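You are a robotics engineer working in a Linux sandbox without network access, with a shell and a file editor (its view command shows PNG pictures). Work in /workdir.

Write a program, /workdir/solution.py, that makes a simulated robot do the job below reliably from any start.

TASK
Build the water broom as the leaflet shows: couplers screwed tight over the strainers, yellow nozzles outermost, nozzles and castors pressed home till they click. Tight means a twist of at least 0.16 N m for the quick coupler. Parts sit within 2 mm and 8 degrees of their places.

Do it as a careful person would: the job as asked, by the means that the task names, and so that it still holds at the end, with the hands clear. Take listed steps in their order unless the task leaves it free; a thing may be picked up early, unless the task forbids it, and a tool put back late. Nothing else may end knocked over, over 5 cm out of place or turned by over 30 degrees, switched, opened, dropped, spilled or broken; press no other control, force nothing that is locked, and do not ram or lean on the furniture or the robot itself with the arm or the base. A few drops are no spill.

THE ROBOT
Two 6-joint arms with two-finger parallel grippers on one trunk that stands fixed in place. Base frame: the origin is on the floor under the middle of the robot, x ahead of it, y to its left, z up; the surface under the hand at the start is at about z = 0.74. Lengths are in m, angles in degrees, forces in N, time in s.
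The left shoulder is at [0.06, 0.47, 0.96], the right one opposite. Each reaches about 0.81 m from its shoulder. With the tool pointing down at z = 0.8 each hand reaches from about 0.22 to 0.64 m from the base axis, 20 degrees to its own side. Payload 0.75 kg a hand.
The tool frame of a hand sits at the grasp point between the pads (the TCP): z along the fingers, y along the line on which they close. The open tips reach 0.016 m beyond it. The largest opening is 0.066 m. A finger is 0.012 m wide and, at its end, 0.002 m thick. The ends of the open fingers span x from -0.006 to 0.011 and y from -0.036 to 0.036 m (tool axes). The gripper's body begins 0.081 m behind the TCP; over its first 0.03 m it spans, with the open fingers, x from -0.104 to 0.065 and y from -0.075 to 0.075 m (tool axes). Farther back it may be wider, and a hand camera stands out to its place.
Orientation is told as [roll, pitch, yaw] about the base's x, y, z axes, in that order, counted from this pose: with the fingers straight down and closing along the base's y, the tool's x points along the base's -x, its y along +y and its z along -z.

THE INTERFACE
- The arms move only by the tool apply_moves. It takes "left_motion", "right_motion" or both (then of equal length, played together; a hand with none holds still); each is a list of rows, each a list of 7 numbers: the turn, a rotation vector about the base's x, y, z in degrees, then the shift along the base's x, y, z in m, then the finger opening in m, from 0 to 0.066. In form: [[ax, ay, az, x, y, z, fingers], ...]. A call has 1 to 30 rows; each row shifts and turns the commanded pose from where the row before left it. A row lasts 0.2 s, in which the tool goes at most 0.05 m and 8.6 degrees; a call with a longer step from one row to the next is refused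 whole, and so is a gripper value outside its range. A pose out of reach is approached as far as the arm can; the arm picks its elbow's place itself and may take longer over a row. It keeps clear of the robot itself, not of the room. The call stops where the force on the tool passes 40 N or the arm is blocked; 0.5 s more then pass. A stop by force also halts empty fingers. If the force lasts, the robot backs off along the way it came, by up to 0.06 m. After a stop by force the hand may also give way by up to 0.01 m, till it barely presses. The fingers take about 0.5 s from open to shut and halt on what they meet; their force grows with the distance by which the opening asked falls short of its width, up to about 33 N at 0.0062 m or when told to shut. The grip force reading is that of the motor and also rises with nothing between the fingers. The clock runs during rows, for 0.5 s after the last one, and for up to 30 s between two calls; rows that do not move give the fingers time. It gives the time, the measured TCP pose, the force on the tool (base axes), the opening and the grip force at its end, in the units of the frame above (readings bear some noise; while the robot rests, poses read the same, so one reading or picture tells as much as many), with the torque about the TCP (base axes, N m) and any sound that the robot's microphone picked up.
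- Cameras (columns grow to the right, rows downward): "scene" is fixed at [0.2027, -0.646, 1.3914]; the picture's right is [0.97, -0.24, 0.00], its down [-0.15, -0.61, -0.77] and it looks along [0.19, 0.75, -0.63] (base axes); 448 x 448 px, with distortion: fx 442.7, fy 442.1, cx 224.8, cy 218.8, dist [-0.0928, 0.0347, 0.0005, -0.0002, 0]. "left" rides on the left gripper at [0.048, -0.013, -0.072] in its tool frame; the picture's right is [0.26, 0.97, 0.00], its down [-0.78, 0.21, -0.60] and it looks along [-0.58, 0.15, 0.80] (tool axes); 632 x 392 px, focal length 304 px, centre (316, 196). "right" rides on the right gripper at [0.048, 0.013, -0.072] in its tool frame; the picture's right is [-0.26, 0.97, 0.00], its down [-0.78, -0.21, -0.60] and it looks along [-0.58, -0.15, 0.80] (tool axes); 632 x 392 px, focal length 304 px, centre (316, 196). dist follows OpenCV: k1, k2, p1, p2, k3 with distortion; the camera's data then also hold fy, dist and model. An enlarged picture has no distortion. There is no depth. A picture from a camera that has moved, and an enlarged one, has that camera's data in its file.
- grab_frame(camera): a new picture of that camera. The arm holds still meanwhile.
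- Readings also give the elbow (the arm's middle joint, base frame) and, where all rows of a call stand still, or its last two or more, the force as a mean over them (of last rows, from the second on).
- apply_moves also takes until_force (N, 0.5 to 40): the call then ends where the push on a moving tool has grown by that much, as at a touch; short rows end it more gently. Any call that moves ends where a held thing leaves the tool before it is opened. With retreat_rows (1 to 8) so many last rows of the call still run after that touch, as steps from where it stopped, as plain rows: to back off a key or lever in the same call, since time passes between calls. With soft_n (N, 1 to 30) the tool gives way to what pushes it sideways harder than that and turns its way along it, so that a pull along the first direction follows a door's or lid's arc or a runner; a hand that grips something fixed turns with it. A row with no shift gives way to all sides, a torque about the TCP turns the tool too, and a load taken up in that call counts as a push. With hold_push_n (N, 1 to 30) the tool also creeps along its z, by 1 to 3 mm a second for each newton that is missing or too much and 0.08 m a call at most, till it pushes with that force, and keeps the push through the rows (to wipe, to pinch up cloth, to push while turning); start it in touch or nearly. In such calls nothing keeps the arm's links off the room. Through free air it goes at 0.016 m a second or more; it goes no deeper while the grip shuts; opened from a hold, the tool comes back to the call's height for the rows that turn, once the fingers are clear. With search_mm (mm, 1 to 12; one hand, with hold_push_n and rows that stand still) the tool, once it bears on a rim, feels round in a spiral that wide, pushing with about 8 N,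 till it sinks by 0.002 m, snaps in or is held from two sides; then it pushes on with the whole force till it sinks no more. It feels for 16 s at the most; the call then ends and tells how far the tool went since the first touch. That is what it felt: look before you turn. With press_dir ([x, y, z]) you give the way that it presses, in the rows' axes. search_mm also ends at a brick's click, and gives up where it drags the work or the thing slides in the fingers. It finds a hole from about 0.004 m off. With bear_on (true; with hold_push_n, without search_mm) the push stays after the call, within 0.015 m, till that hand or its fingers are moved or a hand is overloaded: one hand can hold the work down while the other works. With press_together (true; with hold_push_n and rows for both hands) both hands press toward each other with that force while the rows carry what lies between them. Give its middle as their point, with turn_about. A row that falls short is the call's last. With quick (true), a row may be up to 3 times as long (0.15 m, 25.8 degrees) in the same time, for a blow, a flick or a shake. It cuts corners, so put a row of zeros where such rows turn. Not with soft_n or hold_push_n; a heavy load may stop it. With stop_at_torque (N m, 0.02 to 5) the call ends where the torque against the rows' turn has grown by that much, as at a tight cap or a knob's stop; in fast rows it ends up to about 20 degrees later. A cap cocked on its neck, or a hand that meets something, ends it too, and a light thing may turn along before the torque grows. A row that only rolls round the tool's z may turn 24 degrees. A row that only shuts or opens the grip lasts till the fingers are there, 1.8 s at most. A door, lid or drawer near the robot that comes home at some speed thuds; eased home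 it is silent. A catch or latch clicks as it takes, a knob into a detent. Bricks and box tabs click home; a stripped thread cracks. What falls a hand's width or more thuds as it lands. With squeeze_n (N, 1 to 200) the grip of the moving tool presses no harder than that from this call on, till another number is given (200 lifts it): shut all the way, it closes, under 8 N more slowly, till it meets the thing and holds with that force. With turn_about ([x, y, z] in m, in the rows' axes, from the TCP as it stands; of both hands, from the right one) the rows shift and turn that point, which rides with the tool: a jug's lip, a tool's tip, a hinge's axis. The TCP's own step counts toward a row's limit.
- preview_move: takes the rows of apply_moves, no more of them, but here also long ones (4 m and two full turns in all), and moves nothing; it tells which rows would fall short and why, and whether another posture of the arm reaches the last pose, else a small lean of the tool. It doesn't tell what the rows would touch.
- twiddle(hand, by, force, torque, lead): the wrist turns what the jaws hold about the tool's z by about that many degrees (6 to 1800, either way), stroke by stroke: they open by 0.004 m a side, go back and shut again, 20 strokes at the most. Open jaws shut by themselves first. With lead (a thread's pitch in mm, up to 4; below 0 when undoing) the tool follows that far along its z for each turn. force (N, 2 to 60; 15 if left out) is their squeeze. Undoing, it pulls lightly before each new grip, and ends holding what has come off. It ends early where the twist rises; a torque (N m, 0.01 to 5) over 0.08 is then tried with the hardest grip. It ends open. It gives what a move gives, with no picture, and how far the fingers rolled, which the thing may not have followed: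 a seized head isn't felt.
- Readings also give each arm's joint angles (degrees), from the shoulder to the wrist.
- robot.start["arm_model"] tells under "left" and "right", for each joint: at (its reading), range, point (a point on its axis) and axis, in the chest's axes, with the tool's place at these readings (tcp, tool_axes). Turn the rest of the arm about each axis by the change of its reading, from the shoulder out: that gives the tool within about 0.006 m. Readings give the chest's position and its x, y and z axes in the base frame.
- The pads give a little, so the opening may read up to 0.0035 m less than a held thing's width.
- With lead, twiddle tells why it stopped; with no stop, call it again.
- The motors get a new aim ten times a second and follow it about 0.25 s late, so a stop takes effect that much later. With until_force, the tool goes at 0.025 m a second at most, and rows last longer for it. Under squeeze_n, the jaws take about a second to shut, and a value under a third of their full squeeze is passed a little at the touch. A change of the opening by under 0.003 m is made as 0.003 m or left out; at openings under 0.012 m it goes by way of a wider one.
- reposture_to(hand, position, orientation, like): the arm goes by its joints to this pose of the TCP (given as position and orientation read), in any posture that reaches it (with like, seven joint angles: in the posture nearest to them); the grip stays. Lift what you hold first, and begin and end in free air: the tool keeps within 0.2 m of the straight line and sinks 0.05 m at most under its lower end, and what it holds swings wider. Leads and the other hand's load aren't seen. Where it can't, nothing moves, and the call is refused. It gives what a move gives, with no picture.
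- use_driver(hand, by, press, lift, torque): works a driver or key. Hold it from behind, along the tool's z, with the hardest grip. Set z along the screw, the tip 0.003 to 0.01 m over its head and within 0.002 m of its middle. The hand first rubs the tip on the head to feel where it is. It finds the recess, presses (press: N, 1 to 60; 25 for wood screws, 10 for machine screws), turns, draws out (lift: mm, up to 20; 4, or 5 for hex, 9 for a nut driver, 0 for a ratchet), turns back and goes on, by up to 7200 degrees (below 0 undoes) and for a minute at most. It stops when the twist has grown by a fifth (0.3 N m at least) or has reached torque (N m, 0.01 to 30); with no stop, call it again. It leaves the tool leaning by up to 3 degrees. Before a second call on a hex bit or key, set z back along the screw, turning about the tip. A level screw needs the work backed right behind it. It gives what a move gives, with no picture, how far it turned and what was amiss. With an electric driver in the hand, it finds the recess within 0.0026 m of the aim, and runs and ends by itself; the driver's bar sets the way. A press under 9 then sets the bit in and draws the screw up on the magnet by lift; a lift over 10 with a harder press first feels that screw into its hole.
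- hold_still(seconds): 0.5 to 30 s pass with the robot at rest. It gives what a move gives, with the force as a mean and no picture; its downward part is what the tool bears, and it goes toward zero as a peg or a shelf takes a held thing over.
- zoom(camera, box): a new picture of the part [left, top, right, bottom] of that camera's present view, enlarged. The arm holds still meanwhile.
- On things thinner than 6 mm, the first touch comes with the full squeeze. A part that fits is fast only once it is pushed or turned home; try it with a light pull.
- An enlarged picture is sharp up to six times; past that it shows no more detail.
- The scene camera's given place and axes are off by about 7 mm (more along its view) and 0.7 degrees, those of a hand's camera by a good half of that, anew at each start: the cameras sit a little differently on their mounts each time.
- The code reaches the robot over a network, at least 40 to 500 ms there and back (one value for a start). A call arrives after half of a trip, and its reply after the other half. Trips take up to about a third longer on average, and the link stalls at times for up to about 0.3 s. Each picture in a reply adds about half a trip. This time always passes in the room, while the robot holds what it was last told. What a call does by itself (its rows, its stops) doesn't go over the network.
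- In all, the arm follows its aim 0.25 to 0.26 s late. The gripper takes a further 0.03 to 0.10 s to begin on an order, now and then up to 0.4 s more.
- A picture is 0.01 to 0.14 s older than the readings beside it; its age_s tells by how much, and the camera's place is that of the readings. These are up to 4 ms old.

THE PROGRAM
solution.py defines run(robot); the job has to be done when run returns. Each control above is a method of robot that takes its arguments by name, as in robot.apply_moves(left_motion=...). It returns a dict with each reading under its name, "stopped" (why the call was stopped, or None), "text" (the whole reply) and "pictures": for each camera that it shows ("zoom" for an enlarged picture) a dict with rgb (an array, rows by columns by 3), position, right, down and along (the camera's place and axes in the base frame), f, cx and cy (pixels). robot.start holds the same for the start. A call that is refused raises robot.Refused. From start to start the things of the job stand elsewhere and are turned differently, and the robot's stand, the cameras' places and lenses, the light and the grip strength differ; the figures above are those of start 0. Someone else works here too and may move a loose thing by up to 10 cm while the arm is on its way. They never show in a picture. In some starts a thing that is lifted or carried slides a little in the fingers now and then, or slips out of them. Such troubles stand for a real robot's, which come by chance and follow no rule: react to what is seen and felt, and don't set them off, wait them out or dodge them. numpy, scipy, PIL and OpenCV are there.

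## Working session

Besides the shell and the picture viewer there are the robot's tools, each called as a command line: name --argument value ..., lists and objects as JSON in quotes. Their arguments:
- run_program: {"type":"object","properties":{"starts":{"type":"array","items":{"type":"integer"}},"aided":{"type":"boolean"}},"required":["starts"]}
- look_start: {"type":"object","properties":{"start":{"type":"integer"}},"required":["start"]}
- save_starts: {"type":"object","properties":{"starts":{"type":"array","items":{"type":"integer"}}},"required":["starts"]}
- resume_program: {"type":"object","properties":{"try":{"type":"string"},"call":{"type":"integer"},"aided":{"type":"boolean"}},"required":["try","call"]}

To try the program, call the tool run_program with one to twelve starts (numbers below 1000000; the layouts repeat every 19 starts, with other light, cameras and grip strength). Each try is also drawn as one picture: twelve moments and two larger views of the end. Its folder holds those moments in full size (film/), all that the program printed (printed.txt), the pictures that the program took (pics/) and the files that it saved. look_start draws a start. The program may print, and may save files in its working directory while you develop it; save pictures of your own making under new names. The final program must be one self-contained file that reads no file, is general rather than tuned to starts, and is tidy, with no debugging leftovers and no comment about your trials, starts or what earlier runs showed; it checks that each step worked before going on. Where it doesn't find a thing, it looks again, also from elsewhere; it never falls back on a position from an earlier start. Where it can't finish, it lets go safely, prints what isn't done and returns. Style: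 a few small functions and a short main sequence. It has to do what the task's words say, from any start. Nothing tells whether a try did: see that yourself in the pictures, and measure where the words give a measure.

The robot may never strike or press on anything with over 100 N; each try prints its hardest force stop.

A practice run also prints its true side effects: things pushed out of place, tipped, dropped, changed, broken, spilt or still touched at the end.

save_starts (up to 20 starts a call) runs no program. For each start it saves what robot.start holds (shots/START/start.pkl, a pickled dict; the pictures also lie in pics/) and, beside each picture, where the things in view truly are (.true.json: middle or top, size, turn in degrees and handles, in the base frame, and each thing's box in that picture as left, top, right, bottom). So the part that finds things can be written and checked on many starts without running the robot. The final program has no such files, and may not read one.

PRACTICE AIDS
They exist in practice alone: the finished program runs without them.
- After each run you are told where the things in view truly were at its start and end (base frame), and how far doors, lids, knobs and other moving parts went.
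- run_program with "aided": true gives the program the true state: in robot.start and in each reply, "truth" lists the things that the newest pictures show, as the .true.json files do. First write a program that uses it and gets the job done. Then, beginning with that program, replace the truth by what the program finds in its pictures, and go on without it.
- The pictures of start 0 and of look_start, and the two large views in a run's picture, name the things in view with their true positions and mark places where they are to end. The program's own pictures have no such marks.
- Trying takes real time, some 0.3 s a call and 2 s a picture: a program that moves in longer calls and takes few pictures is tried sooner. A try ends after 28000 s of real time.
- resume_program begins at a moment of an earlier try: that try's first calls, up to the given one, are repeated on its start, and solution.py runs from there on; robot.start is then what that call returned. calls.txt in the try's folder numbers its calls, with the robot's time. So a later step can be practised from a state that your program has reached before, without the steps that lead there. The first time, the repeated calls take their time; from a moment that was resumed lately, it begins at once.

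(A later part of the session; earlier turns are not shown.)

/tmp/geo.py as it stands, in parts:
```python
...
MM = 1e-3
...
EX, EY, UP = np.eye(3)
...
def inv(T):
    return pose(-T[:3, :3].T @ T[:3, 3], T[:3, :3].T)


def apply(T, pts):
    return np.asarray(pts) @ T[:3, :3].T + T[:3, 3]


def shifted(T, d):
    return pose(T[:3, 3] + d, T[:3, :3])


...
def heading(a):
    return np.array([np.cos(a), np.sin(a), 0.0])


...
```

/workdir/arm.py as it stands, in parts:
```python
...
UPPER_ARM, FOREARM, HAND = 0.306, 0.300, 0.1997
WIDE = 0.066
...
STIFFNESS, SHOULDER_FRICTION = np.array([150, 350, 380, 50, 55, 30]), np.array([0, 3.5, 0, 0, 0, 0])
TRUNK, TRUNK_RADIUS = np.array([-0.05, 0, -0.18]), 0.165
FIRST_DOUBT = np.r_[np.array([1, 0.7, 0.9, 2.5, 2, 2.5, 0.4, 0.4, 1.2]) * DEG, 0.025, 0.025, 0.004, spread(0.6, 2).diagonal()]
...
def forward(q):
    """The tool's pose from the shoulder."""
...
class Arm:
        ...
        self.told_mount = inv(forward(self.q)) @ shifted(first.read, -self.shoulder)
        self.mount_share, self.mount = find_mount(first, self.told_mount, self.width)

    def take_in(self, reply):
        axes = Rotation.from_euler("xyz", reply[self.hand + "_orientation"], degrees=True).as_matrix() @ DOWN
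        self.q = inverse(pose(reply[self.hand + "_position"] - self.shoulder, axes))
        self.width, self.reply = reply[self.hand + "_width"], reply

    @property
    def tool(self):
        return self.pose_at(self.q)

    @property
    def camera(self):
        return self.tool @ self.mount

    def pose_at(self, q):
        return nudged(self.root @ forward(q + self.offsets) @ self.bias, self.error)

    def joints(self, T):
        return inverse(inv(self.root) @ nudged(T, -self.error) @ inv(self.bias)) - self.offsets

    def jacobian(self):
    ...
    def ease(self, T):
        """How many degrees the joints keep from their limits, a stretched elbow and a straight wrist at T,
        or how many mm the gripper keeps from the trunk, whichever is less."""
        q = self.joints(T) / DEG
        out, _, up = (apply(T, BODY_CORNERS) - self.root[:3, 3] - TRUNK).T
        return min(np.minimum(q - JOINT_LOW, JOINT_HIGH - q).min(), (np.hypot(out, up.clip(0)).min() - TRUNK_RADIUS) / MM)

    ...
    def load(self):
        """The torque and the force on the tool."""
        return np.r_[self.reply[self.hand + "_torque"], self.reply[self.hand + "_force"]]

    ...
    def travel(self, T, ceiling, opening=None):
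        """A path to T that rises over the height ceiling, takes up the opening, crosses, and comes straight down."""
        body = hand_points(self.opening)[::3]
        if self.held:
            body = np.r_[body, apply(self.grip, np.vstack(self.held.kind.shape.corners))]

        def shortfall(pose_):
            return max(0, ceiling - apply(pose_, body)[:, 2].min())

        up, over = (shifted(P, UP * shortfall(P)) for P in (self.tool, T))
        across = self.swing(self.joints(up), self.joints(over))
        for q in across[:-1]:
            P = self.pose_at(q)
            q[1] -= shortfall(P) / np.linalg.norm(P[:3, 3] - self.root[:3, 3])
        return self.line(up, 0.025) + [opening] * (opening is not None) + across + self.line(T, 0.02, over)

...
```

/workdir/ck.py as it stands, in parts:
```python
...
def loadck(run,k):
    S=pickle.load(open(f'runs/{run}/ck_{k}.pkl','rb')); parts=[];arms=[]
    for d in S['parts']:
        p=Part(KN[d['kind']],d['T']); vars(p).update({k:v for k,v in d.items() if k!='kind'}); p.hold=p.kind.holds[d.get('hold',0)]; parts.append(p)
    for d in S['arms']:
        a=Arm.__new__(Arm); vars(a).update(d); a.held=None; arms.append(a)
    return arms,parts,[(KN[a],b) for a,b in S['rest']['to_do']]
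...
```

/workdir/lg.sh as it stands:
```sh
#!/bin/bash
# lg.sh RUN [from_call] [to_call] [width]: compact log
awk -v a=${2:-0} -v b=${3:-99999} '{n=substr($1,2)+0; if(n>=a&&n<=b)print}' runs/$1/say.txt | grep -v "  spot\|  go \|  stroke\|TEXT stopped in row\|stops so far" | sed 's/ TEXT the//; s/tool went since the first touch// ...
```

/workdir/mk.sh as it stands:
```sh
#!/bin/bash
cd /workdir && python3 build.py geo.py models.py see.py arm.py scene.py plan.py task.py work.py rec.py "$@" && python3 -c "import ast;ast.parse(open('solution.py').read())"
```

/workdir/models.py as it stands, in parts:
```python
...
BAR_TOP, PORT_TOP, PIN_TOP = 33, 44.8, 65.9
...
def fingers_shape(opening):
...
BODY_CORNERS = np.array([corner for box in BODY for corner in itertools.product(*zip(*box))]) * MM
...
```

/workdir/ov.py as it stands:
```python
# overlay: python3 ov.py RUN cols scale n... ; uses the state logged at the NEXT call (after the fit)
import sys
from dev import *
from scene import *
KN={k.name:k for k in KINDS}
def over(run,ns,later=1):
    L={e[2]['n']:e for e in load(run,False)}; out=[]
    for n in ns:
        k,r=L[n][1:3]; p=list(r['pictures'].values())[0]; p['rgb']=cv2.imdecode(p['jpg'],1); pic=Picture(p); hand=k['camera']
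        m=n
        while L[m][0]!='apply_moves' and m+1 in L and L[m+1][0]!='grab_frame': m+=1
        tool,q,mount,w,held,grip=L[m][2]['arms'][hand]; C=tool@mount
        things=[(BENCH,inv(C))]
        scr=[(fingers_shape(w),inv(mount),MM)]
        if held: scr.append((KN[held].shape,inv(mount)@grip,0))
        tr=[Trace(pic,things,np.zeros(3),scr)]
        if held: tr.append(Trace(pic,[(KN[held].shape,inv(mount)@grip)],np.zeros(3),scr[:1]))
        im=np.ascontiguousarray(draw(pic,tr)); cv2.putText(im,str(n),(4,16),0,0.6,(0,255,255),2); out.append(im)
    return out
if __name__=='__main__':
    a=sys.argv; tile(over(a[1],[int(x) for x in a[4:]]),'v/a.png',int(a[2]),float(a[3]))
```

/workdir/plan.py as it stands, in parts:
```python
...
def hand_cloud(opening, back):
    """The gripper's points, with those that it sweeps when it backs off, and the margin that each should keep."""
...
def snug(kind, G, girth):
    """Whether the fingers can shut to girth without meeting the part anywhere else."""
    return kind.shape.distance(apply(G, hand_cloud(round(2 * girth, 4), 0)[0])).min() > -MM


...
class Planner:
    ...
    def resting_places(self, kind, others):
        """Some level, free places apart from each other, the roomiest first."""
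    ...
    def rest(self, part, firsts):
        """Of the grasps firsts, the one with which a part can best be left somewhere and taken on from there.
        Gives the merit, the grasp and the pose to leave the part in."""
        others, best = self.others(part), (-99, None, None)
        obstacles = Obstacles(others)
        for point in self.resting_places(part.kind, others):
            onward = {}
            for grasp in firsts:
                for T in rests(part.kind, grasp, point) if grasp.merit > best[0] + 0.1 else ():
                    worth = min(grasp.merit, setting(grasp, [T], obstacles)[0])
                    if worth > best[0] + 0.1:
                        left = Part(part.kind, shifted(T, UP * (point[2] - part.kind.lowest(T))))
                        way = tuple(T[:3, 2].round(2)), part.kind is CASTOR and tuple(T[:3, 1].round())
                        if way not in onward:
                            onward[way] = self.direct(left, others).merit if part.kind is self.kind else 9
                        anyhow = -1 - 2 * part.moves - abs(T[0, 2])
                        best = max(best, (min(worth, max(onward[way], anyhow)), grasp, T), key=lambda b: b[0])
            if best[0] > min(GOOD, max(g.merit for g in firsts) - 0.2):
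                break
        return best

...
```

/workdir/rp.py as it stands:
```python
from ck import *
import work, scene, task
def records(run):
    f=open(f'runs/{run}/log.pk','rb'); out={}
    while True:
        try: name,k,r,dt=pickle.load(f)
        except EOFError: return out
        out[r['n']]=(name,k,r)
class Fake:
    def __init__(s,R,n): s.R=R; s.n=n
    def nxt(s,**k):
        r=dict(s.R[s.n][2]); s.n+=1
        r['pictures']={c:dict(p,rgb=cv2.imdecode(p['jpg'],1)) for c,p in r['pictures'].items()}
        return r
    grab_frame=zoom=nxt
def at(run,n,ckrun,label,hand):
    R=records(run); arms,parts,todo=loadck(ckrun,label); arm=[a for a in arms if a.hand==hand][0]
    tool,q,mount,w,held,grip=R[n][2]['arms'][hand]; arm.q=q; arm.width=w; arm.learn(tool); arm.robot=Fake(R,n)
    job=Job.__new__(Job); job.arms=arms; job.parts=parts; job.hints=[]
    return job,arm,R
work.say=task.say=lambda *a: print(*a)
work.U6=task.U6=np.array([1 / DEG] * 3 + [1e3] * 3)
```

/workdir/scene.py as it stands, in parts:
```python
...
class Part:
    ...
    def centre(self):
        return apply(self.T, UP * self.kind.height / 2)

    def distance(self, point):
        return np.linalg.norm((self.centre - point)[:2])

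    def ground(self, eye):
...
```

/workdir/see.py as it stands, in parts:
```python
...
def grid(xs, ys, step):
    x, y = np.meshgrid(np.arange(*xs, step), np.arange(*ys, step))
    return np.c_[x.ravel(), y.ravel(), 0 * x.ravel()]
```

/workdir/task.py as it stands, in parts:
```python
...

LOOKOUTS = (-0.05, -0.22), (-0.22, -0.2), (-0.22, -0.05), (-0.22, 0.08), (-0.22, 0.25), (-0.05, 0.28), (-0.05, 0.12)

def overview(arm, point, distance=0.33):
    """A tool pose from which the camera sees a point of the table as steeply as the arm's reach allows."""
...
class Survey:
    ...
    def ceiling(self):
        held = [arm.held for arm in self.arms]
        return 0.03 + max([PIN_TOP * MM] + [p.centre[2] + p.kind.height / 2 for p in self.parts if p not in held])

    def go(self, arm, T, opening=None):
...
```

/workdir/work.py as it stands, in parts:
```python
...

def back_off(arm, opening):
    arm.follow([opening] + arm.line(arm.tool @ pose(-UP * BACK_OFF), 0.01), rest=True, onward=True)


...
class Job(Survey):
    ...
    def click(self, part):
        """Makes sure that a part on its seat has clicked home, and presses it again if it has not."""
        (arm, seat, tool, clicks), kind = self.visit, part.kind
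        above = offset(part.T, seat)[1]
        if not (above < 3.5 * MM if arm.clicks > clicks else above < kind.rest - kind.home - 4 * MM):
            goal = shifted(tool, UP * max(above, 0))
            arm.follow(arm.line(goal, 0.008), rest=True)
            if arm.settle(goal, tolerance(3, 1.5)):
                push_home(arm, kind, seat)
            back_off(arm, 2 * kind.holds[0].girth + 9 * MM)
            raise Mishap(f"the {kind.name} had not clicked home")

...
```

```bash
cd /workdir && for x in 040_start78:452 040_start89:399 040_start91:512 040_start91:765 033_start62:146 033_start58:608 033_start58:652 033_start69:669 031_start47:469; do r=${x%:*}; n=${x#*:}; echo "== $x"; awk -v n=$n '{c=substr($1,2)+0; if(c>=n-14&&c<=n+30)print}' runs/$r/say.txt | grep "\] move\|put down\|slipped\|thud\|  width\|spot.* \(0\.[89]\|1\.\)" | sed 's/  */ /g; s/array//g; s/\[ /[/g' | cut -c1-105 | head -8; done
```

```text
== 040_start78:452
[441 1032] spot brass [-131.8 161.8 17. ] 1.06 ('coupler', ([-141.8, 164.6, 28.7]), ([-9.3, 3.6, 0.5]))
[441 1032] move coupler [-142. 163.9 31.9] [-0.9 0.4 0.1] left tilt 40 direct True merit 3.28
[448 1052] width 24.8 want 25.7
[452 1057] MISHAP the coupler slipped out of the fingers
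[456 1066] spot brass [-99.5 301.4 0. ] 1.04 ('coupler', ([-103.5, 296. , 9.9]), ([-5.5, -8.3, 0.3]))
[457 1066] move coupler [-104.2 293.5 14.6] [-0.6 -0.8 0. ] left tilt 57 direct True merit 2.44
[462 1092] width 24.8 want 25.7
== 040_start89:399
[389 1012] move coupler [-106.1 250.1 14.5] [0.7 -0.7 0. ] left tilt -110 direct False merit 2.53
[395 1031] width 24.8 want 25.7
[398 1033] put down coupler [-150.6 111. 31. ] [0.9 0.5 0. ] 2.58
[399 1037] MISHAP the coupler slipped out of the fingers
[402 1043] spot brass [-79.4 281.3 0. ] 0.98 ('coupler', ([-74.6, 290.3, 10.1]), ([5.9, 8. , 0.4]))
[402 1043] move coupler [-75.4 288.9 14.7] [0.6 0.8 0. ] left tilt -90 direct False merit 2.95
[408 1063] width 24.8 want 25.7
[411 1065] put down coupler [-150.6 111. 31. ] [0.9 0.5 0. ] 2.52
== 040_start91:512
[501 1080] move coupler [-232.7 61.9 16.1] [0. -1. 0.] right tilt 52 direct True merit 3.17
[508 1097] width 24.6 want 25.7
[512 1101] MISHAP the coupler slipped out of the fingers
[515 1108] spot brass [-242.1 44.8 0. ] 0.93 ('coupler', ([-232.4, 50.4, 12.4]), ([0.8, -10. , 0.3]))
[515 1108] move coupler [-232.9 50. 14.6] [0.1 -1. 0. ] right tilt 52 direct True merit 3.17
[521 1126] width 24.6 want 25.7
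== 040_start91:765
[754 1589] move yellow nozzle [-128.5 268.6 10.5] [-0.5 0.9 0. ] left tilt -90 direct False merit 2.3
[761 1606] width 19.5 want 21.0
[764 1607] put down yellow nozzle [-235. 79.5 10.5] [-0. -1. 0.] 2.3
[765 1615] MISHAP the yellow nozzle slipped out of the fingers
[768 1622] spot brass [-234. 57.6 0. ] 1.07 ('yellow nozzle', ([-234.2, 65.2, 10.6]), ([0.1, -10. , 0. ])
[768 1622] move yellow nozzle [-234.1 65.2 10.5] [0. -1. 0.] right tilt 46 direct True merit 2.3
[775 1641] width 19.5 want 21.0
[790 1670] width 19.5 want 21.0
== 033_start62:146
[139 251] move coupler [-208.6 123.7 14.4] [-0.7 0.7 0. ] left tilt 52 direct True merit 2.88
[145 265] width 25.0 want 25.7
[146 267] MISHAP the coupler slipped out of the fingers
[150 276] spot brass [-200.1 119.9 0. ] 1.08 ('coupler', ([-208.6, 126.2, 12.3]), ([-7.3, 6.8, 0.5]))
[150 276] move coupler [-208.8 126. 14.8] [-0.7 0.7 0. ] left tilt 52 direct True merit 2.76
[157 294] width 25.0 want 25.7
== 033_start58:608
[594 1308] move green nozzle [-43.2 331.9 10.5] [0.8 -0.6 -0. ] left tilt -70 direct False merit 1.76
[603 1330] width 19.4 want 21.0
[606 1332] put down green nozzle [-235. -119.5 10.5] [0. 1. 0.] 2.31
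[608 1342] MISHAP the green nozzle slipped out of the fingers
[611 1346] spot green [-254. -45.8 0. ] 0.88 ('green nozzle', ([-255.4, -42.2, 10. ]), ([2.7, -8.8, 3.8])
[611 1346] move green nozzle [-255.4 -42.1 9.6] [0.3 -0.9 0.4] left tilt 52 direct True merit 3.14
[617 1360] width 19.4 want 21.0
[638 1398] move yellow nozzle [-72.1 -182.1 10.5] [0.6 -0.8 -0. ] right tilt 55 direct False merit 0.7
== 033_start58:652
[638 1398] move yellow nozzle [-72.1 -182.1 10.5] [0.6 -0.8 -0. ] right tilt 55 direct False merit 0.7
[647 1421] width 19.4 want 21.0
[650 1422] put down yellow nozzle [-225.2 96.9 10.5] [-0.5 -0.9 0. ] 2.31
[652 1434] MISHAP the yellow nozzle slipped out of the fingers
[667 1470] spot brass [-291.9 -14.9 0. ] 0.98 ('yellow nozzle', ([-288.5, -10.9, 17. ]), ([-0.1, 0. , -10
[667 1470] move yellow nozzle [-288.1 -10.4 13.2] [-0. 0. -1.] right tilt -135 direct False merit 2.08
[675 1492] width 19.4 want 21.0
[678 1493] put down yellow nozzle [-235. -119.5 12.8] [0. 1. 0.] 2.31
== 033_start69:669
[658 1620] move yellow nozzle [-104.1 14.5 10.6] [0.1 1. -0. ] right tilt 125 direct False merit 1.62
[665 1642] width 19.5 want 21.0
[668 1643] put down yellow nozzle [-235. -19.5 11.7] [0. 1. 0.] 2.21
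[669 1648] TEXT heard: thud
[669 1648] MISHAP the yellow nozzle slipped out of the fingers
[673 1658] spot brass [-235.6 -0.8 0. ] 0.92 ('yellow nozzle', ([-235.7, -5.8, 10.5]), ([-0.1, 9.2, 3.9])
[673 1658] move yellow nozzle [-235.6 -5.9 9.7] [-0. 0.9 0.4] left tilt 33 direct True merit 3.34
[680 1680] width 19.5 want 21.0
== 031_start47:469
[463 1217] width 23.9 want 25.7
[467 1223] put down coupler [-235. -100. 0.] [0. 0. 1.] 3.19
[469 1233] MISHAP the coupler slipped out of the fingers
[473 1245] spot brass [-253.7 -115.2 0. ] 1.01 ('coupler', ([-257.9, -125.9, 12.5]), ([-3.8, -9.3, 0.1]))
[473 1245] move coupler [-258. -125.9 14.1] [-0.4 -0.9 0. ] right tilt -90 direct False merit 3.0
[479 1262] width 24.7 want 25.7
[482 1263] put down coupler [-235. -118. 14.] [0. 1. 0.] 3.04
[490 1284] move coupler [-237.2 -100.7 13.4] [-0. 1. -0.] left tilt 52 direct True merit 2.69
```

```bash
cd /workdir && ./lg.sh 040_start84 745 850 150 | grep -v "  push\|width\|inhand\|  down\|settled" | head -24; for x in 85:643 93:623 93:805 94:578; do echo == $x; ./lg.sh 040_start${x%:*} $((${x#*:}-32)) $((${x#*:}+5)) 125 | grep -v "push [0-9]*[0468] .*None\|inhand\|aligned\|settled" | tail -12; done
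```

```text
[745 1696] look spacer 1.02 [-0.5 0.3 0. -0.2 0.4 -0.3] at [-114.1 284.2 0.] [0. -0.2 10.] bench False 0.0 0 1 [-0. 0. -0. -0. 0. 0.]
[754 1713] foot [-1.1 -0.7 14.7] lean 2.1 [0.1 -0.7 1.]
[756 1719] aligned [-0.2 -0.1 -0.6 0.7 -0.7 -0.1]
[758 1729] left : [0.0002, -0.0009, -0.0325]
[760 1729] foot [-0.6 0.2 -33.] lean 3.1 [-0.2 -0.2 1.7]
[763 1735] look spacer 0.93 [-5.4 -3.7 -0.5 0.3 0.7 1.2] at [-0.3 150.9 34.1] [-0.3 0.5 10.] bench True 0.62 689 12 [0.1 0.4 0. 0.9 0.7 -0.]
[763 1735] checkpoint 14
[763 1735] move castor [-164.5 41. 29.4] [0.8 0.7 -0.] left tilt 52 direct True merit 2.32
[766 1744] look castor 1.06 [-0. -0.7 -0.4 0.5 -0.1 -0.9] at [-189.1 18.9 30.] [7.6 6.5 -0.4] bench True 0.68 270 12 [-0.9 0.3 -0. 0.1 0.9 0.2]
[774 1759] foot [-0.2 -0.9 10.5] lean 1.0 [-3.3 4.2 0.]
[778 1768] aligned [0.1 0. 0.4 -0.3 -1. -0.5]
[780 1788] left : [0.0, 0.0004, -0.0002]
[783 1790] foot [0.8 0.2 -18.1] lean 1.7 [-0.9 1.7 0.9]
[785 1795] push 2 [-1.4 2.2 2.7] [0.3 -0.1 -0.3 -0.8 -0.4 -0.5] None
[786 1797] push 4 [-0.6 0.2 4.5] [0.2 -0.1 -0.2 -0.8 -0.4 -0.5] None
[787 1798] push 6 [0.4 -1.4 5.3] [0.4 -0.4 -0.5 -0.7 -0.4 -0.6] None
[788 1800] push 8 [-3.2 5. 10.8] [0.4 -0.5 -0.4 -0.6 -0.5 -0.8] None
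[789 1802] push 10 [-1.9 2.3 14.5] [0.8 -0.5 -0. -0.6 -0.6 -0.8] None
[790 1803] push 12 [0.7 -2.8 13.7] [0.9 -0.8 -0.1 -0.7 -0.8 -1.] None
[791 1805] push 14 [-1.9 0.6 15.7] [1. -0.7 -0.2 -0.5 -0.8 -1.1] None
[792 1806] push 16 [-1.2 0.9 17.] [1. -0.7 -0.2 -0.6 -0.9 -1.1] None
[793 1808] TEXT heard: snap
[793 1808] push 18 [-0.8 1.1 20.4] [0.9 -0.8 -0.1 -0.6 -0.6 -2.] snap
[797 1813] look castor 1.13 [1.1 0.1 -2.1 1.2 0.2 -2.4] at [1.9 -149.7 45.4] [-0.2 -0. 10.] bench True 0.67 908 12 [0.3 0.1 0.5 0.4 -0.1 -1.2]
== 85:643
[618 1236] push 2 [-0.8 0.2 3.2] [0.1 -0. 0. 0.2 0.2 -0.5] None
[623 1243] push 12 [-0.8 0.7 14.4] [0.1 0.1 -0.4 0.2 0.1 -3.8] None
[628 1250] push 22 [-2.5 2.7 23.1] [0.1 -0. -0.5 0.6 0.1 -6.3] None
[632 1254] look yellow nozzle 1.11 [0.5 1.1 1. -0.2 0.3 -4.3] at [-0.2 -84.1 57.6] [-0.2 0.6 10.] bench True 0.78 403 1 [-0.1
[636 1262] width 19.3 want 21.0
[637 1264] push 2 [-0.5 1.3 1.3] [0.1 0. 0.5 1.4 1. -0.4] None
[641 1269] TEXT heard: snap
[641 1269] push 10 [-2. 0.9 11.1] [0.2 0.1 0.2 1.4 0.9 -2.4] snap
[643 1273] MISHAP the yellow nozzle had not clicked home
[646 1276] look yellow nozzle 0.88 [0.9 0.3 -0. 0.4 -0.2 -1.3] at [0.2 -84.3 56.3] [-0.1 0.4 10.] bench False 0.5 75 1 [0.1 -
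[646 1276] checkpoint 9
[646 1276] move green nozzle [-224.8 82.4 10.6] [0.4 -0.9 -0.] left tilt 62 direct True merit 2.16
== 93:623
[605 1156] width 19.4 want 21.0
[606 1157] push 2 [-0.7 -0.6 3.4] [-0.5 1.5 -0.1 -4.7 -1.9 -2.7] None
[610 1161] look yellow nozzle 0.99 [1.6 -1.3 -2.5 0. 1.2 0.8] at [1. -83. 60.5] [0.1 -0.1 10.] bench True 0.76 923 1 [0.3 -0.
[613 1168] width 19.4 want 21.0
[614 1170] push 2 [-1.3 -0.2 2.4] [-0. 0.4 0.1 0.4 -0.1 0.2] None
[619 1176] push 12 [-1.5 -1.9 13.8] [-0.7 -0.1 0.2 1. 0.8 -1.3] None
[621 1179] TEXT heard: snap
[621 1179] push 16 [-1.8 -0.3 16.8] [-1. -0.1 0. -0. 1. -5.5] snap
[623 1184] MISHAP the yellow nozzle had not clicked home
[626 1186] look yellow nozzle 0.88 [-0.6 -1.2 -0. -0.1 -0.4 -4.3] at [0.8 -83.3 56.2] [-0.1 -0. 10.] bench True 0.64 212 12 [
[626 1186] checkpoint 10
[626 1186] move green nozzle [15.7 264.6 10.6] [0.5 0.9 -0.] left tilt 110 direct False merit 2.16
== 93:805
[781 1454] push 12 [0.1 -2.1 15.5] [-0.3 -0.1 -0.4 -2. 0.2 -2.] None
[786 1460] push 22 [-4.7 -3.3 26.8] [-0.7 -0.5 -0.5 -1.7 0.3 -2.5] None
[793 1469] look castor 1.15 [-0.1 0.5 -1.9 -0.5 0.1 -0.3] at [1.3 -150.4 47.4] [-0.2 -0. 10.] bench True 0.7 544 1 [-0.2 0.1 
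[795 1473] width 21.1 want 21.8
[796 1475] push 2 [-0.9 -1.6 2.7] [0.1 0.1 -0.1 0.3 -0.5 -0.] None
[801 1482] push 12 [-1.1 -0.7 15.2] [-0.6 -0.2 -0.1 0.7 -0.4 -0.5] None
[803 1484] TEXT heard: snap
[803 1484] push 16 [-1.3 -0.4 18.2] [-0.7 -0.6 0. 0.3 -0.5 -1.9] snap
[805 1488] MISHAP the castor had not clicked home
[808 1491] look castor 1.14 [0.3 -0.4 1.3 -0.4 0.1 -1.4] at [0.9 -150.3 46.] [-0.3 -0.1 10.] bench True 0.66 368 12 [0.4 -1.1
[808 1491] checkpoint 15
[808 1491] move castor [-98.2 -244. 18.7] [-0.1 -0.9 -0.3] right tilt -110 direct False merit 2.03
== 94:578
[554 1113] push 2 [-1. -1.4 4.3] [0. 0.3 -0.1 -0.3 -0.2 -1.6] None
[559 1120] push 12 [-3.7 -2.5 14.3] [-0.1 -0. -0.1 -0. 0.1 -3.8] None
[564 1127] push 22 [-0.9 -0.7 25.4] [-0.7 -0.6 -0.1 -0.5 0.6 -4.9] None
[568 1131] look green nozzle 1.16 [-0.8 -2.6 -1.1 -0.4 -0.4 -1.9] at [-0.3 27.7 58.4] [0.1 0.3 10.] bench True 0.83 859 1 [-0
[571 1137] width 19.6 want 21.0
[572 1138] push 2 [-2.5 -1.7 5.1] [0.3 -0.1 -0.3 0.1 0.1 -0.1] None
[576 1144] TEXT heard: snap
[576 1144] push 10 [-0.1 -1.3 10.8] [-0.1 -0.2 -0.5 -0.1 0.3 -2.8] snap
[578 1148] MISHAP the green nozzle had not clicked home
[581 1150] look green nozzle 0.94 [0.8 0.7 -0. 0.7 0.4 -2.1] at [0.4 28.1 56.3] [0.2 0.2 10.] bench True 0.78 256 1 [0.2 -0.2
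[581 1150] checkpoint 9
[581 1150] move green nozzle [-263.2 -8.4 10.5] [-0.9 0.4 0.] left tilt -90 direct False merit 2.29
```

```bash
cd /workdir && for d in runs/040_start*; do echo -n "$(grep -c 'TEXT heard.*snap' $d/say.txt) "; done; echo; cat runs/040_start*/say.txt | grep "TEXT heard" | sed 's/.*heard: //' | sort | uniq -c; python3 - <<'E'
import pickle,glob
for f in sorted(glob.glob('runs/040_start*/log.pk')):
    h=open(f,'rb')
    while True:
        try: n,k,r,dt=pickle.load(h)
        except EOFError: break
        if n!='apply_moves' and ('heard' in r.get('text','') or r.get('heard')): print(f,r['n'],n,r.get('heard'))
E
cat runs/040_start*/say.txt | grep "  push .*snap" | awk '{print $4}' | sort -n | uniq -c; grep -h "TEXT" runs/040_start*/say.txt | grep -v "heard\|since the first" | sed 's/^[^]]*\] *TEXT //; s/[0-9.]\+/N/g' | cut -c1-100 | sort | uniq -c | sort -rn | head -12
```

```text
6 6 0 6 6 6 6 6 6 6 6 5 
      1 pop
     65 snap
      1 thud
      1 thud, thud
      2 10
      3 12
     36 14
     15 16
      4 18
      1 20
      3 22
      1 26
     86 stopped in row N (left hand): it sank and bears again, or is held from two sides; the commanded pose
     51 stopped in row N (right hand): it sank and bears again, or is held from two sides; the commanded pos
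     32 stopped in row N (right hand): the force on the tool changed by as much as was asked; the commanded 
     23 stopped in row N (left hand): the force on the tool changed by as much as was asked; the commanded p
      5 left hand out of reach, approached as far as the arm can: row N (row N: the arm would meet the robot
      4 stopped in row N (left hand): the held thing left the tool; the commanded pose is now the measured o
      4 right hand out of reach, approached as far as the arm can: row N (row N: the arm would meet the robo
      1 stopped in row N (right hand): the held thing left the tool; the commanded pose is now the measured 
      1 right hand out of reach, approached as far as the arm can: row N (row N: the arm can't take that pos
```

```bash
cd /workdir && ./lg.sh 040_start91 640 668 170 | tail -8; grep "^\[66[01] " runs/040_start91/say.txt | cut -c1-220; ./lg.sh 040_start89 95 135 150 | grep -v "aligned\|settled\|width" | head -24; ./lg.sh 040_start84 797 847 150 | grep "look\|foot\|aligned\|push 2 \|snap"
```

```text
[656 1405] width 19.5 want 21.0
[659 1406] inhand 1.01 [-0.5 -0.1 0.7 -0.4 0.3 0.2] w 19.5 bench True 0.83 215 1 [0.1 0.1 0.1 -0.9 -1.1 1.8]
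[660 1409] TEXT right hand out of reach, approached as far as the arm can: row 4 (row 4: the arm can't take that pose from thi
[661 1410] MISHAP the right hand did not get to its place
[661 1410] put down yellow nozzle [-235. 79.5 10.5] [-0. -1. 0.] 2.18
[664 1414] inhand 1.03 [0.1 0.4 -0.2 0.4 -0. 0.1] w 19.5 bench True 0.94 135 1 [0. 0.4 -0.3 0.4 -0.1 1.1]
[666 1419] down [0.4 0.2 -0.2 0.5 1.4 0.6] [0.6 0. 2.1]
[667 1422] move yellow nozzle [-234.5 67.9 11.] [-0. -1. -0.] right tilt 52 direct True merit 2.18
[660 1409]    TEXT right hand out of reach, approached as far as the arm can: row 4 (row 4: the arm can't take that pose from thi
[661 1410]   go right [ -8.8  78.2 117. ] miss [-94.1 -78.4 119.3 215.6 189.1  -5.8] q [ 44.6  21.7 118.6 152.    0.4  24.4]
[661 1410] MISHAP the right hand did not get to its place
[661 1410] put down yellow nozzle [-235.    79.5   10.5] [-0. -1.  0.] 2.18
[95 256] inhand 1.12 [0.1 1.5 -0.1 0.2 -0.1 -0.3] w 12.0 bench True 0.82 437 1 [0. 0.1 0.1 0.9 0.2 -0.1]
[95 256] foot [-0.6 0.5 -5.] lean 2.1 [0. 1.1 1.9]
[98 278] right : [-0.0001, 0.0, 0.0]
[101 280] inhand 1.18 [0. -0.2 -0. -0.2 -0. 0.1] w 12.0 bench True 0.81 436 1 [-0. -0. -0. -1. -0.2 0.2]
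[101 280] foot [-0.3 0.5 -4.9] lean 2.7 [-1.6 -0.2 1.7]
[106 304] right : [-0.0022, -0.0019, 0.0]
[109 305] inhand 1.18 [-0.3 -2.9 0.4 -0.4 0.2 0.3] w 12.0 bench True 0.83 427 1 [-0. 0.1 0. 0. -0. -0.]
[109 305] foot [-0.7 -0.3 -4.7] lean 5.9 [0.7 0.1 1.5]
[115 332] right : [-0.002, -0.002, -0.0002]
[116 333] MISHAP the strainer did not go onto its seat
[116 333] put down strainer [-215. -160. 0.] [0. 0. 1.] 2.02
[119 341] inhand 0.99 [-0.3 1.8 0.4 0.2 -0. 0.3] w 12.0 bench True 0.84 422 1 [-0.4 0.1 -0.4 0.6 0.5 0.1]
[121 346] down [0.5 -0.1 -0.1 0.9 1.5 0.3] [-0.2 -0.7 2.9]
[125 355] look strainer 0.48 [1. 11.3 -0.1 -4.4 -1. -5.1] at [-4.4 -29.1 28.7] [2. -0.2 9.8] bench True 0.86 501 1 [0. -0.2 -0.1 0.4 0.7 -0.6]
[125 355] anew 0.6 [145.2 52.2 -46.3 4.5 6.6 10.5]
[125 355] move strainer [0.5 -26.3 36.4] [-0.4 -0.5 -0.8] right tilt -110 direct False merit -5.42
[128 364] look strainer 0.44 [-1. 0.5 0.2 -0.8 -0.8 1.] at [3.6 -22.4 45.3] [-4. -4.9 -7.7] bench True 0.79 416 1 [-0.1 0.2 -0.2 0.9 1.3 0.4]
[128 364] anew 0.44 [-70.2 -11.7 145.1 -16.1 -10.8 -4.]
[128 364] MISHAP the strainer is no longer where it was
[128 364] move strainer [-214.1 -158.6 10.3] [-0. -0. 1.] right tilt 52 direct True merit 1.98
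[131 374] look strainer 1.09 [-0.2 0.1 0. 0.4 -1.5 0.3] at [-213.7 -160.1 0.6] [0. -0.1 10.] bench True 0.88 672 1 [-0.4 0.1 -0.4 0.1 -0.5 0.3]
[797 1813] look castor 1.13 [1.1 0.1 -2.1 1.2 0.2 -2.4] at [1.9 -149.7 45.4] [-0.2 -0. 10.] bench True 0.67 908 12 [0.3 0.1 0.5 0.4 -0.1 -1.2]
[800 1823] look castor 0.66 [1.4 -0.8 0.6 0.3 -1.1 -0.6] at [-145.4 -49.2 39.6] [2.7 8.3 -4.9] bench True 0.8 417 1 [-0.4 0.3 0.1 -0.1 0.5 0.1]
[803 1834] look castor 0.95 [0.2 0.1 -0. -0.2 -0.3 0.3] at [-145.9 -48.7 39.2] [3.9 7.9 -4.8] bench True 0.79 409 1 [-0.1 0.2 0.1 -0.1 -0.2 0.5]
[818 1862] look castor 1.03 [10.2 7.1 -3.7 0.5 0.8 -0.5] at [-261.5 -154.9 13.3] [8.9 4.5 -0.3] bench True 0.78 167 1 [0.1 0.5 0.1 0. -0. 0.4]
[827 1879] foot [1.1 -5.2 28.] lean 0.4 [0.5 -1.1 -1.2]
[829 1883] aligned [-0.1 0.1 0.1 0.1 0.5 0.2]
[834 1906] foot [0.9 0.4 -17.8] lean 0.4 [0.5 0.6 1.4]
[836 1911] push 2 [-1.1 0.2 1.5] [0.3 0.5 0.1 -1.5 0. -1.4] None
[842 1921] TEXT heard: snap
[842 1921] push 14 [-1.7 0.7 17.9] [0.6 -0.1 0.2 -1.1 -0.3 -3.] snap
[846 1925] look castor 1.08 [-0.1 0.3 -4.1 -0.6 0.4 -1.2] at [0.2 150.8 46.9] [-0. -0. 10.] bench True 0.63 626 12 [-0.4 -0.7 -1.1 -1.1 0.7 0.5]
```

```bash
cd /workdir && grep -n "would meet the robot" runs/0{31,33,40}_start*/say.txt | awk -F'[:[ ]+' '{print $1,$3}' | sort -u -k1,1 | while read f n; do echo "== $f $n: $(grep -c 'would meet' $f)"; awk -v n=$n '{c=substr($1,2)+0; if(c>=n-5&&c<=n+1)print}' $f | grep "  go \|\] move\|put down\|would meet" | sed 's/  */ /g; s/\[ /[/g' | cut -c1-175 | tail -4; done
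```

```text
== runs/031_start40/say.txt 229: 6
[227 465] move coupler [-210.7 -208.6 14.7] [-0.8 0.6 0. ] right tilt 52 direct True merit 3.16
[229 477] TEXT right hand out of reach, approached as far as the arm can: row 25 (row 25: the arm would meet the robot's body
[229 477] go right [-238.3 -186. 53.2] miss [1.2 -1.2 -0.3 1.9 1.9 -11.8] q [69.5 46.7 85.6 -41.3 67.8 -50.6]
== runs/031_start45/say.txt 323: 6
[323 915] TEXT left hand out of reach, approached as far as the arm can: row 28 (row 28: the arm would meet the robot's body;
[324 916] TEXT left hand out of reach, approached as far as the arm can: row 1 (row 1: the arm would meet the robot's body; s
[324 916] go left [-217.9 -1.2 48.1] miss [-1.3 -1. 0.6 3.5 -2.7 -43.3] q [-74.1 53.1 70.9 51.6 58.1 76.5]
[324 916] move coupler [-175.3 -0.9 12.4] [-1. -0. 0.] left tilt 62 direct True merit 2.28
== runs/031_start55/say.txt 206: 4
[203 460] go right [-230.2 -90.7 57.5] miss [1.3 -1.1 0.2 -0.2 6.9 8.9] q [66.6 44.7 88.6 -32.8 34.6 -100.7]
[206 462] TEXT right hand out of reach, approached as far as the arm can: row 3 (row 3: the arm would meet the robot's body; 
[207 463] TEXT right hand out of reach, approached as far as the arm can: row 1 (row 1: the arm would meet the robot's body; 
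== runs/033_start61/say.txt 288: 4
[285 647] go left [-227.9 221.6 57.5] miss [-0.9 -1.2 -0.2 0.1 -4.2 3. ] q [-54.7 26.8 122.1 54.6 20.2 83.6]
[288 648] TEXT left hand out of reach, approached as far as the arm can: row 2 (row 2: the arm would meet the robot's body; s
[289 649] TEXT left hand out of reach, approached as far as the arm can: row 1 (row 1: the arm would meet the robot's body; s
== runs/040_start80/say.txt 307: 4
[304 611] go left [-228.2 221. 57.4] miss [-0.9 -1.3 -0.2 -1.5 -4.4 4.2] q [-54.7 27.2 121.5 53.5 20.7 85.3]
[307 612] TEXT left hand out of reach, approached as far as the arm can: row 2 (row 2: the arm would meet the robot's body; s
[308 613] TEXT left hand out of reach, approached as far as the arm can: row 1 (row 1: the arm would meet the robot's body; s
== runs/040_start84/say.txt 612: 1
[607 1398] go left [-247.2 -61.5 41.2] miss [-1.2 -2.3 0.1 -2. -2.4 -0.6] q [-70.9 64.2 57.5 30.4 86.9 44.9]
[612 1405] TEXT left hand out of reach, approached as far as the arm can: row 7 (row 7: the arm would meet the robot's body; s
[612 1405] move green nozzle [-238.1 -44.6 9.7] [0.5 0.9 0. ] left tilt 62 direct True merit 2.01
== runs/040_start93/say.txt 232: 4
[229 440] go right [-230.2 -90.9 57.5] miss [1.6 -1.4 0.7 -0.9 6.4 9.2] q [66.4 44.8 88.4 -32.6 34.6 -100.5]
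[232 442] TEXT right hand out of reach, approached as far as the arm can: row 3 (row 3: the arm would meet the robot's body; 
[233 443] TEXT right hand out of reach, approached as far as the arm can: row 1 (row 1: the arm would meet the robot's body; 
```

```bash
cd /workdir && cat > t42.py <<'E'
from rp import *
def show(run,n,hand):
    R=records(run); arms,_,_=loadck(run,4); arm=[a for a in arms if a.hand==hand][0]
    r=R[n][2]; arm.take_in(r); T=shifted(forward(arm.q),arm.shoulder)
    P=apply(T,BODY_CORNERS); d=P-arm.shoulder-TRUNK; c=np.hypot(d[:,0],d[:,2].clip(0))-TRUNK_RADIUS; k=c.argmin()
    wrist=T[:3,3]-HAND*T[:3,2]
    print(run,n,'tcp',T[:3,3]*1e3,'clear',round(c[k]*1e3),'corner',BODY_CORNERS[k]*1e3,'at',P[k]*1e3,'wrist',wrist*1e3,'z',T[:3,2]*10,'x',T[:3,0]*10); print('   ',[l for l in r['text'].split('\n') if 'would meet' in l][0][70:260])
for a in (('040_start80',310,'left'),('040_start93',235,'right'),('040_start84',612,'left'),('031_start40',229,'right'),('031_start45',324,'left')): show(*a)
E
python3 t42.py
```

```text
040_start80 310 tcp [314.1 209.8 783.7] clear 9 corner [-105.   25. -145.] at [156.8 212.7 872.7] wrist [233.1 227.6 965.4] z [ 4.1 -0.9 -9.1] x [ 9.  -1.4  4.1]
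    : the arm would meet the robot's body; short by 0.03 m and 8.0 degrees)
040_start93 235 tcp [316.2 -42.5 776.6] clear 7 corner [-105.  -25. -145.] at [159.5 -58.3 865.3] wrist [236.7 -71.1 957.6] z [ 4.   1.4 -9.1] x [8.9 1.8 4.2]
    1: the arm would meet the robot's body; short by 0.024 m and 3.0 degrees)
040_start84 612 tcp [286.1  59.9 785.5] clear -1 corner [-105.  -25. -145.] at [167.6 -70.3 826.3] wrist [212.3 -48.  936.4] z [ 3.7  5.4 -7.6] x [4.2 6.3 6.5]
    : the arm would meet the robot's body; short by 0.003 m and 1.0 degrees)
031_start40 229 tcp [ 316.5 -131.8  814.1] clear 7 corner [-105.   25. -145.] at [163.2 -46.9 858.5] wrist [215.4 -53.5 967.5] z [ 5.1 -3.9 -7.7] x [ 6.2 -4.6  6.4]
     25: the arm would meet the robot's body; short by 0.004 m and 0.0 degrees)
031_start45 324 tcp [330.8   4.2 829.8] clear 3 corner [-105.   25. -145.] at [155.7 -25.3 863.5] wrist [195.1  -4.7 976.1] z [ 6.8  0.4 -7.3] x [ 7.3 -0.2  6.8]
    : the arm would meet the robot's body; short by 0.015 m and 0.0 degrees)
```

```bash
cd /workdir && grep "  go left" runs/040_start94/say.txt | awk '{n=substr($1,2)+0; if(n>846&&n<912)print}' | sed 's/  */ /g' | cut -c1-48 | tr '\n' ';'; python3 ov.py 040_start94 3 0.55 850 853 855 868 871 887
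```

```text
[847 1649] go left [-255.9 40.4 245. ] miss [-0.;[849 1652] go left [-227.6 169.8 246.3] miss [-0;[852 1663] go left [-85.6 219. 245. ] miss [-0.3;[854 1666] go left [-117.7 97.5 236.2] miss [-0.;[864 1688] go left [-199.9 93.1 206.6] miss [-1.;[866 1692] go left [-191.2 261.2 206.6] miss [ 0;[870 1712] go left [-31.3 297.6 207.1] miss [-0.;[872 1715] go left [-66.3 162. 203.3] miss [-0.2;[882 1738] go left [-299.1 64.6 246.6] miss [-1.;[884 1741] go left [-282.3 211.3 246.3] miss [ 0;[886 1744] go left [-101.2 238.6 246.3] miss [-0;[889 1756] go left [-156. 125. 241.5] miss [-0. ;[899 1779] go left [-210.6 56.8 205.9] miss [-1.;[901 1782] go left [-183. 195.1 206.6] miss [ 0.;[904 1794] go left [-38.2 240.3 205.9] miss [-0.;[906 1797] go left [-81.1 121.1 193.3] miss [-0.;
```

View /workdir/v/a.png

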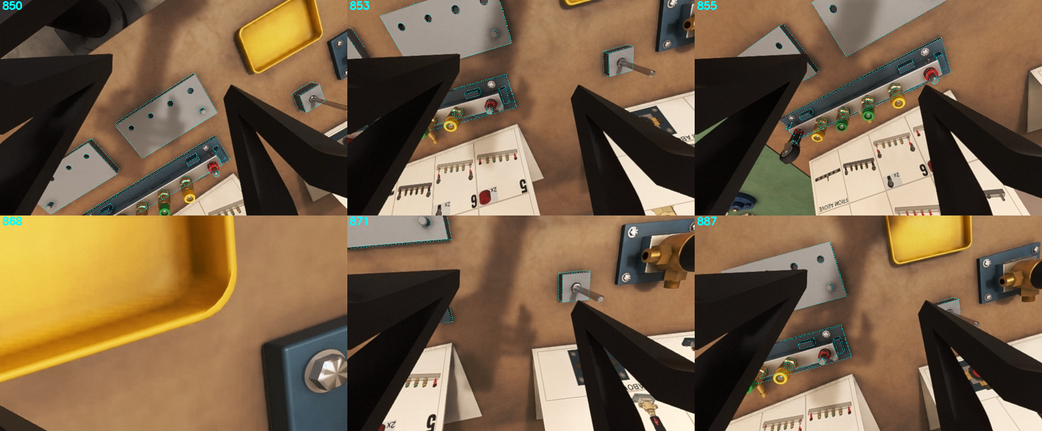

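```bash
cd /workdir && python3 - <<'E'
s=open('plan.py').read()
s=s.replace('''    return kind.shape.distance(apply(G, hand_cloud(round(2 * girth, 4), 0)[0])).min() > -MM
''','''    pts = hand_cloud(round(2 * girth, 4), 0)[0]
    return np.all(kind.shape.distance(apply(G, pts)) > np.where(pts[:, 2] > -0.008, -MM, 1.5 * MM))
''')
s=s.replace('''        for point in self.resting_places(part.kind, others):
''','''        for point in sorted(self.resting_places(part.kind, others), key=part.distance):
''')
open('plan.py','w').write(s)

s=open('arm.py').read()
s=s.replace("np.array([-0.05, 0, -0.18]), 0.165","np.array([-0.05, 0, -0.18]), 0.172")
s=s.replace('''        """A path to T that rises over the height ceiling, takes up the opening, crosses, and comes straight down."""''',
'''        """A path to T that rises over the ceiling (heights by x), takes up the opening, crosses, and comes straight down."""''')
s=s.replace('''            return max(0, ceiling - apply(pose_, body)[:, 2].min())
''','''            x, _, z = apply(pose_, body).T
            return max(0, (np.interp(x, *ceiling) - z).max())
''')
open('arm.py','w').write(s)

s=open('scene.py').read()
s=s.replace('''    def distance(self, point):
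        return np.linalg.norm((self.centre - point)[:2])
''','''    @property
    def top(self):
        return apply(self.T, np.vstack(self.kind.shape.corners))[:, 2].max()

    def distance(self, point):
        return np.linalg.norm((self.centre - point)[:2])
''')
open('scene.py','w').write(s)

s=open('task.py').read()
s=s.replace('''        held = [arm.held for arm in self.arms]
        return 0.03 + max([PIN_TOP * MM] + [p.centre[2] + p.kind.height / 2 for p in self.parts if p not in held])
''','''        """The heights to keep over, far from the bar and near it. A part is carried low, so that it cannot fall far."""
        held = [arm.held for arm in self.arms if arm.held]
        parts = [p for p in self.parts if p not in held]
        high = 0.03 + max([PIN_TOP * MM] + [p.top for p in parts])
        low = 0.025 + max([0.04] + [p.top for p in parts if not p.seated])
        return (-0.13, -0.06), (low if held else high, high)
''')
s=s.replace("LOOKOUTS = (-0.05, -0.22), (-0.22, -0.2), (-0.22, -0.05), (-0.22, 0.08), (-0.22, 0.25), (-0.05, 0.28), (-0.05, 0.12)",
"LOOKOUTS = ((-0.05, -0.22), (-0.22, -0.2), (-0.22, -0.05), (-0.22, 0.08), (-0.22, 0.25), (-0.05, 0.28), (-0.05, 0.12),\n            (-0.25, 0.38), (-0.2, -0.34))")
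open('task.py','w').write(s)

s=open('work.py').read()
s=s.replace('''def back_off(arm, opening):
''','''def back_off(arm, opening):
    opening = min(max(opening, arm.width + 8 * MM * (arm.opening == 0)), WIDE)
''')
s=s.replace('''        if not (above < 3.5 * MM if arm.clicks > clicks else above < kind.rest - kind.home - 4 * MM):
''','''        if arm.clicks == clicks or above > 3.5 * MM:
''')
open('work.py','w').write(s)
E
cat > t43.py <<'E'
from ck import *
import task
for run in ('040_start94','040_start84','040_start91'):
    arms,parts,_=loadck(run,4); G=grid((-0.3,0.04),(-0.4,0.46),0.02); seen=np.zeros(len(G),int)
    for rounds in range(3):
      offset = heading(2.4 * rounds)[:2] * 0.05 * (rounds > 0)
      for k,point in enumerate(LOOKOUTS):
        point=offset+point
        arm = min(arms, key=lambda a: np.linalg.norm(a.root[:2, 3] - point)); T=overview(arm, np.array([*point, 0]), 0.33 - 0.04 * (rounds % 2))
        if k>6 or arm.ease(T)<5: print(run,rounds,k,arm.hand,round(arm.ease(T),1),end=' | ')
        C=T@arm.mount; P=apply(inv(C),G+UP*0.012); uv=P[:,:2]/P[:,2:]*304+[316,196]
        F=apply(inv(arm.mount),np.vstack(fingers_shape(WIDE).corners)); m=np.zeros((392,632),np.uint8)
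        for c in fingers_shape(WIDE).corners:
            F=apply(inv(arm.mount),c); F[:,2]=F[:,2].clip(0.005); cv2.fillConvexPoly(m,cv2.convexHull((F[:,:2]/F[:,2:]*304+[316,196]).astype(np.int32)),1)
        m=cv2.dilate(m,np.ones((51,51))); ok=(uv>25).all(1)&(uv<[607,367]).all(1)&(P[:,2]>0)
        ray=G-C[:3,3]; ok&=ray[:,2]<-0.7*np.linalg.norm(ray,axis=1)
        ok[ok]=m[uv[ok,1].astype(int),uv[ok,0].astype(int)]==0; seen+=ok
    print(); xs=np.unique(G[:,0].round(3))
    for x in xs[::2]: print(f'{x:6.2f}',''.join(str(min(v,9)) if v else '.' for v in seen[np.isclose(G[:,0],x)][np.argsort(G[np.isclose(G[:,0],x)][:,1])]))
E
export OMP_NUM_THREADS=1 OPENBLAS_NUM_THREADS=1; python3 t43.py; cat sim.py | head -50
```

```text
040_start94 0 7 left 31.6 | 040_start94 0 8 right 26.4 | 040_start94 1 7 left 40.5 | 040_start94 1 8 right 34.7 | 040_start94 2 7 left 30.5 | 040_start94 2 8 right 27.1 | 
 -0.30 ...11111245444312332223222122222232334333322
 -0.26 33344456555453454545544444442343444445444433
 -0.22 44555555556789989879875565676656545666555543
 -0.18 45666555667799999999998999988987767655545433
 -0.14 55556654689999999999999999999999987665555554
 -0.10 45698888899999998999999999999999999887556656
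 -0.06 66888888888997889899999999999999999887765665
 -0.02 65567778877766677999998888999999999888555433
  0.02 44334567787655665889767788577877876775342222
040_start84 0 7 left 31.9 | 040_start84 0 8 right 16.9 | 040_start84 1 7 left 40.4 | 040_start84 1 8 right 23.6 | 040_start84 2 7 left 32.0 | 040_start84 2 8 right 20.5 | 
 -0.30 ...13333333212222343555555444422333244444444
 -0.26 13334323333244444455566655555445656666666554
 -0.22 33444466667766567887766755655556776664454444
 -0.18 45668988886799999999878656656567656564434555
 -0.14 54677899999999999999998776566776787557656555
 -0.10 33567999999999999769989999999999999988667766
 -0.06 45577899999999978886878899999999999998867554
 -0.02 65565567799999876566567677778789889887655444
  0.02 45435334557888885663456556454467778775553223
040_start91 0 7 left 24.5 | 040_start91 0 8 right 26.3 | 040_start91 1 7 left 34.7 | 040_start91 1 8 right 35.4 | 040_start91 2 7 left 22.1 | 040_start91 2 8 right 26.6 | 
 -0.30 .1111111234444443554333332122222232334333322
 -0.26 44445655544554553354554444333343444445444443
 -0.22 56666666766788889887665545577666655666555543
 -0.18 55567666555689899999999999989988987755545533
 -0.14 45556546677769998998899999999999987765455443
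 -0.10 58889778899998979999999999999999999967556554
 -0.06 55688878878877645688999999999999999977766565
 -0.02 55577677668667554459998888999999998878645433
  0.02 44333545666754533355457788677777776765322222
from ck import *
import types
exec(open('main.py').read().split('def run')[0])
def simulate(arms,parts,todo,verbose=False):
    out=[]; n=0; worst=9; tmax=0
    for kind,y in todo:
        if not any(p.kind is kind and not p.seated for p in parts): out.append(f'NO {kind.name}'); continue
        for tries in range(8):
            t=time.time(); P=Planner(arms,parts,kind,y); m=P.best(); tmax=max(tmax,time.time()-t)
            if m is None or m.merit<-7.5: out.append(f'FAIL {kind.name} {y} {m and round(m.merit,1)} '+str([(p.centre*1e3,p.T[:3,2]) for p in parts if p.kind is kind and not p.seated])); break
            p=m.part; g=m.grasp; n+=1
            if verbose: print(kind.name,y,p.kind.name,p.centre*1e3,p.T[:3,2],g.arm.hand,round(g.tilt/DEG),'girth',g.hold.girth,'direct',m.direct,round(m.merit,2),round(g.merit,2),round(time.time()-t,1))
            if m.direct:
                w,T=setting(g,seatings(kind,y,5),P.round_seat(P.others(p))); p.T=T; p.seated=True
                if m.merit<-0.7: out.append(f'{kind.name[:4]}{y:.0f}:{m.merit:.1f}/{g.merit:.1f}/{w:.1f}')
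                break
            w,_,T=P.rest(p,[g._replace(merit=9)])
            if T is None: out.append(f'NOREST {p.kind.name}'); break
            T=shifted(T,UP*(support(Part(p.kind,T).centre)[2]-p.kind.lowest(T)))
            if m.merit<0 or p.kind is not kind or abs(g.hold.girth-p.kind.holds[0].girth)>1e-6: out.append(f'relay {p.kind.name[:4]}{"" if p.kind is kind else "(clear)"} {m.merit:.1f}/{g.merit:.1f} g{g.hold.girth*1e3:.0f}')
            p.T=T; p.moves+=1
        else: out.append(f'LOOP {kind.name} {y}')
    return n,tmax,out
if __name__=='__main__':
  for s in map(int,sys.argv[1].split(',')):
    arms,parts,todo=loadck(SURV[s],0); t=time.time(); todo=steps(types.SimpleNamespace(arms=arms))
    for a in arms: a.error=np.zeros(6)
    for p in parts: p.ground(p.centre+UP)
    n,tmax,out=simulate(arms,parts,todo,len(sys.argv)>2)
    print(s,'moves',n,'t',round(time.time()-t),'tmax',round(tmax),*out,sep=' | ',flush=True)
```

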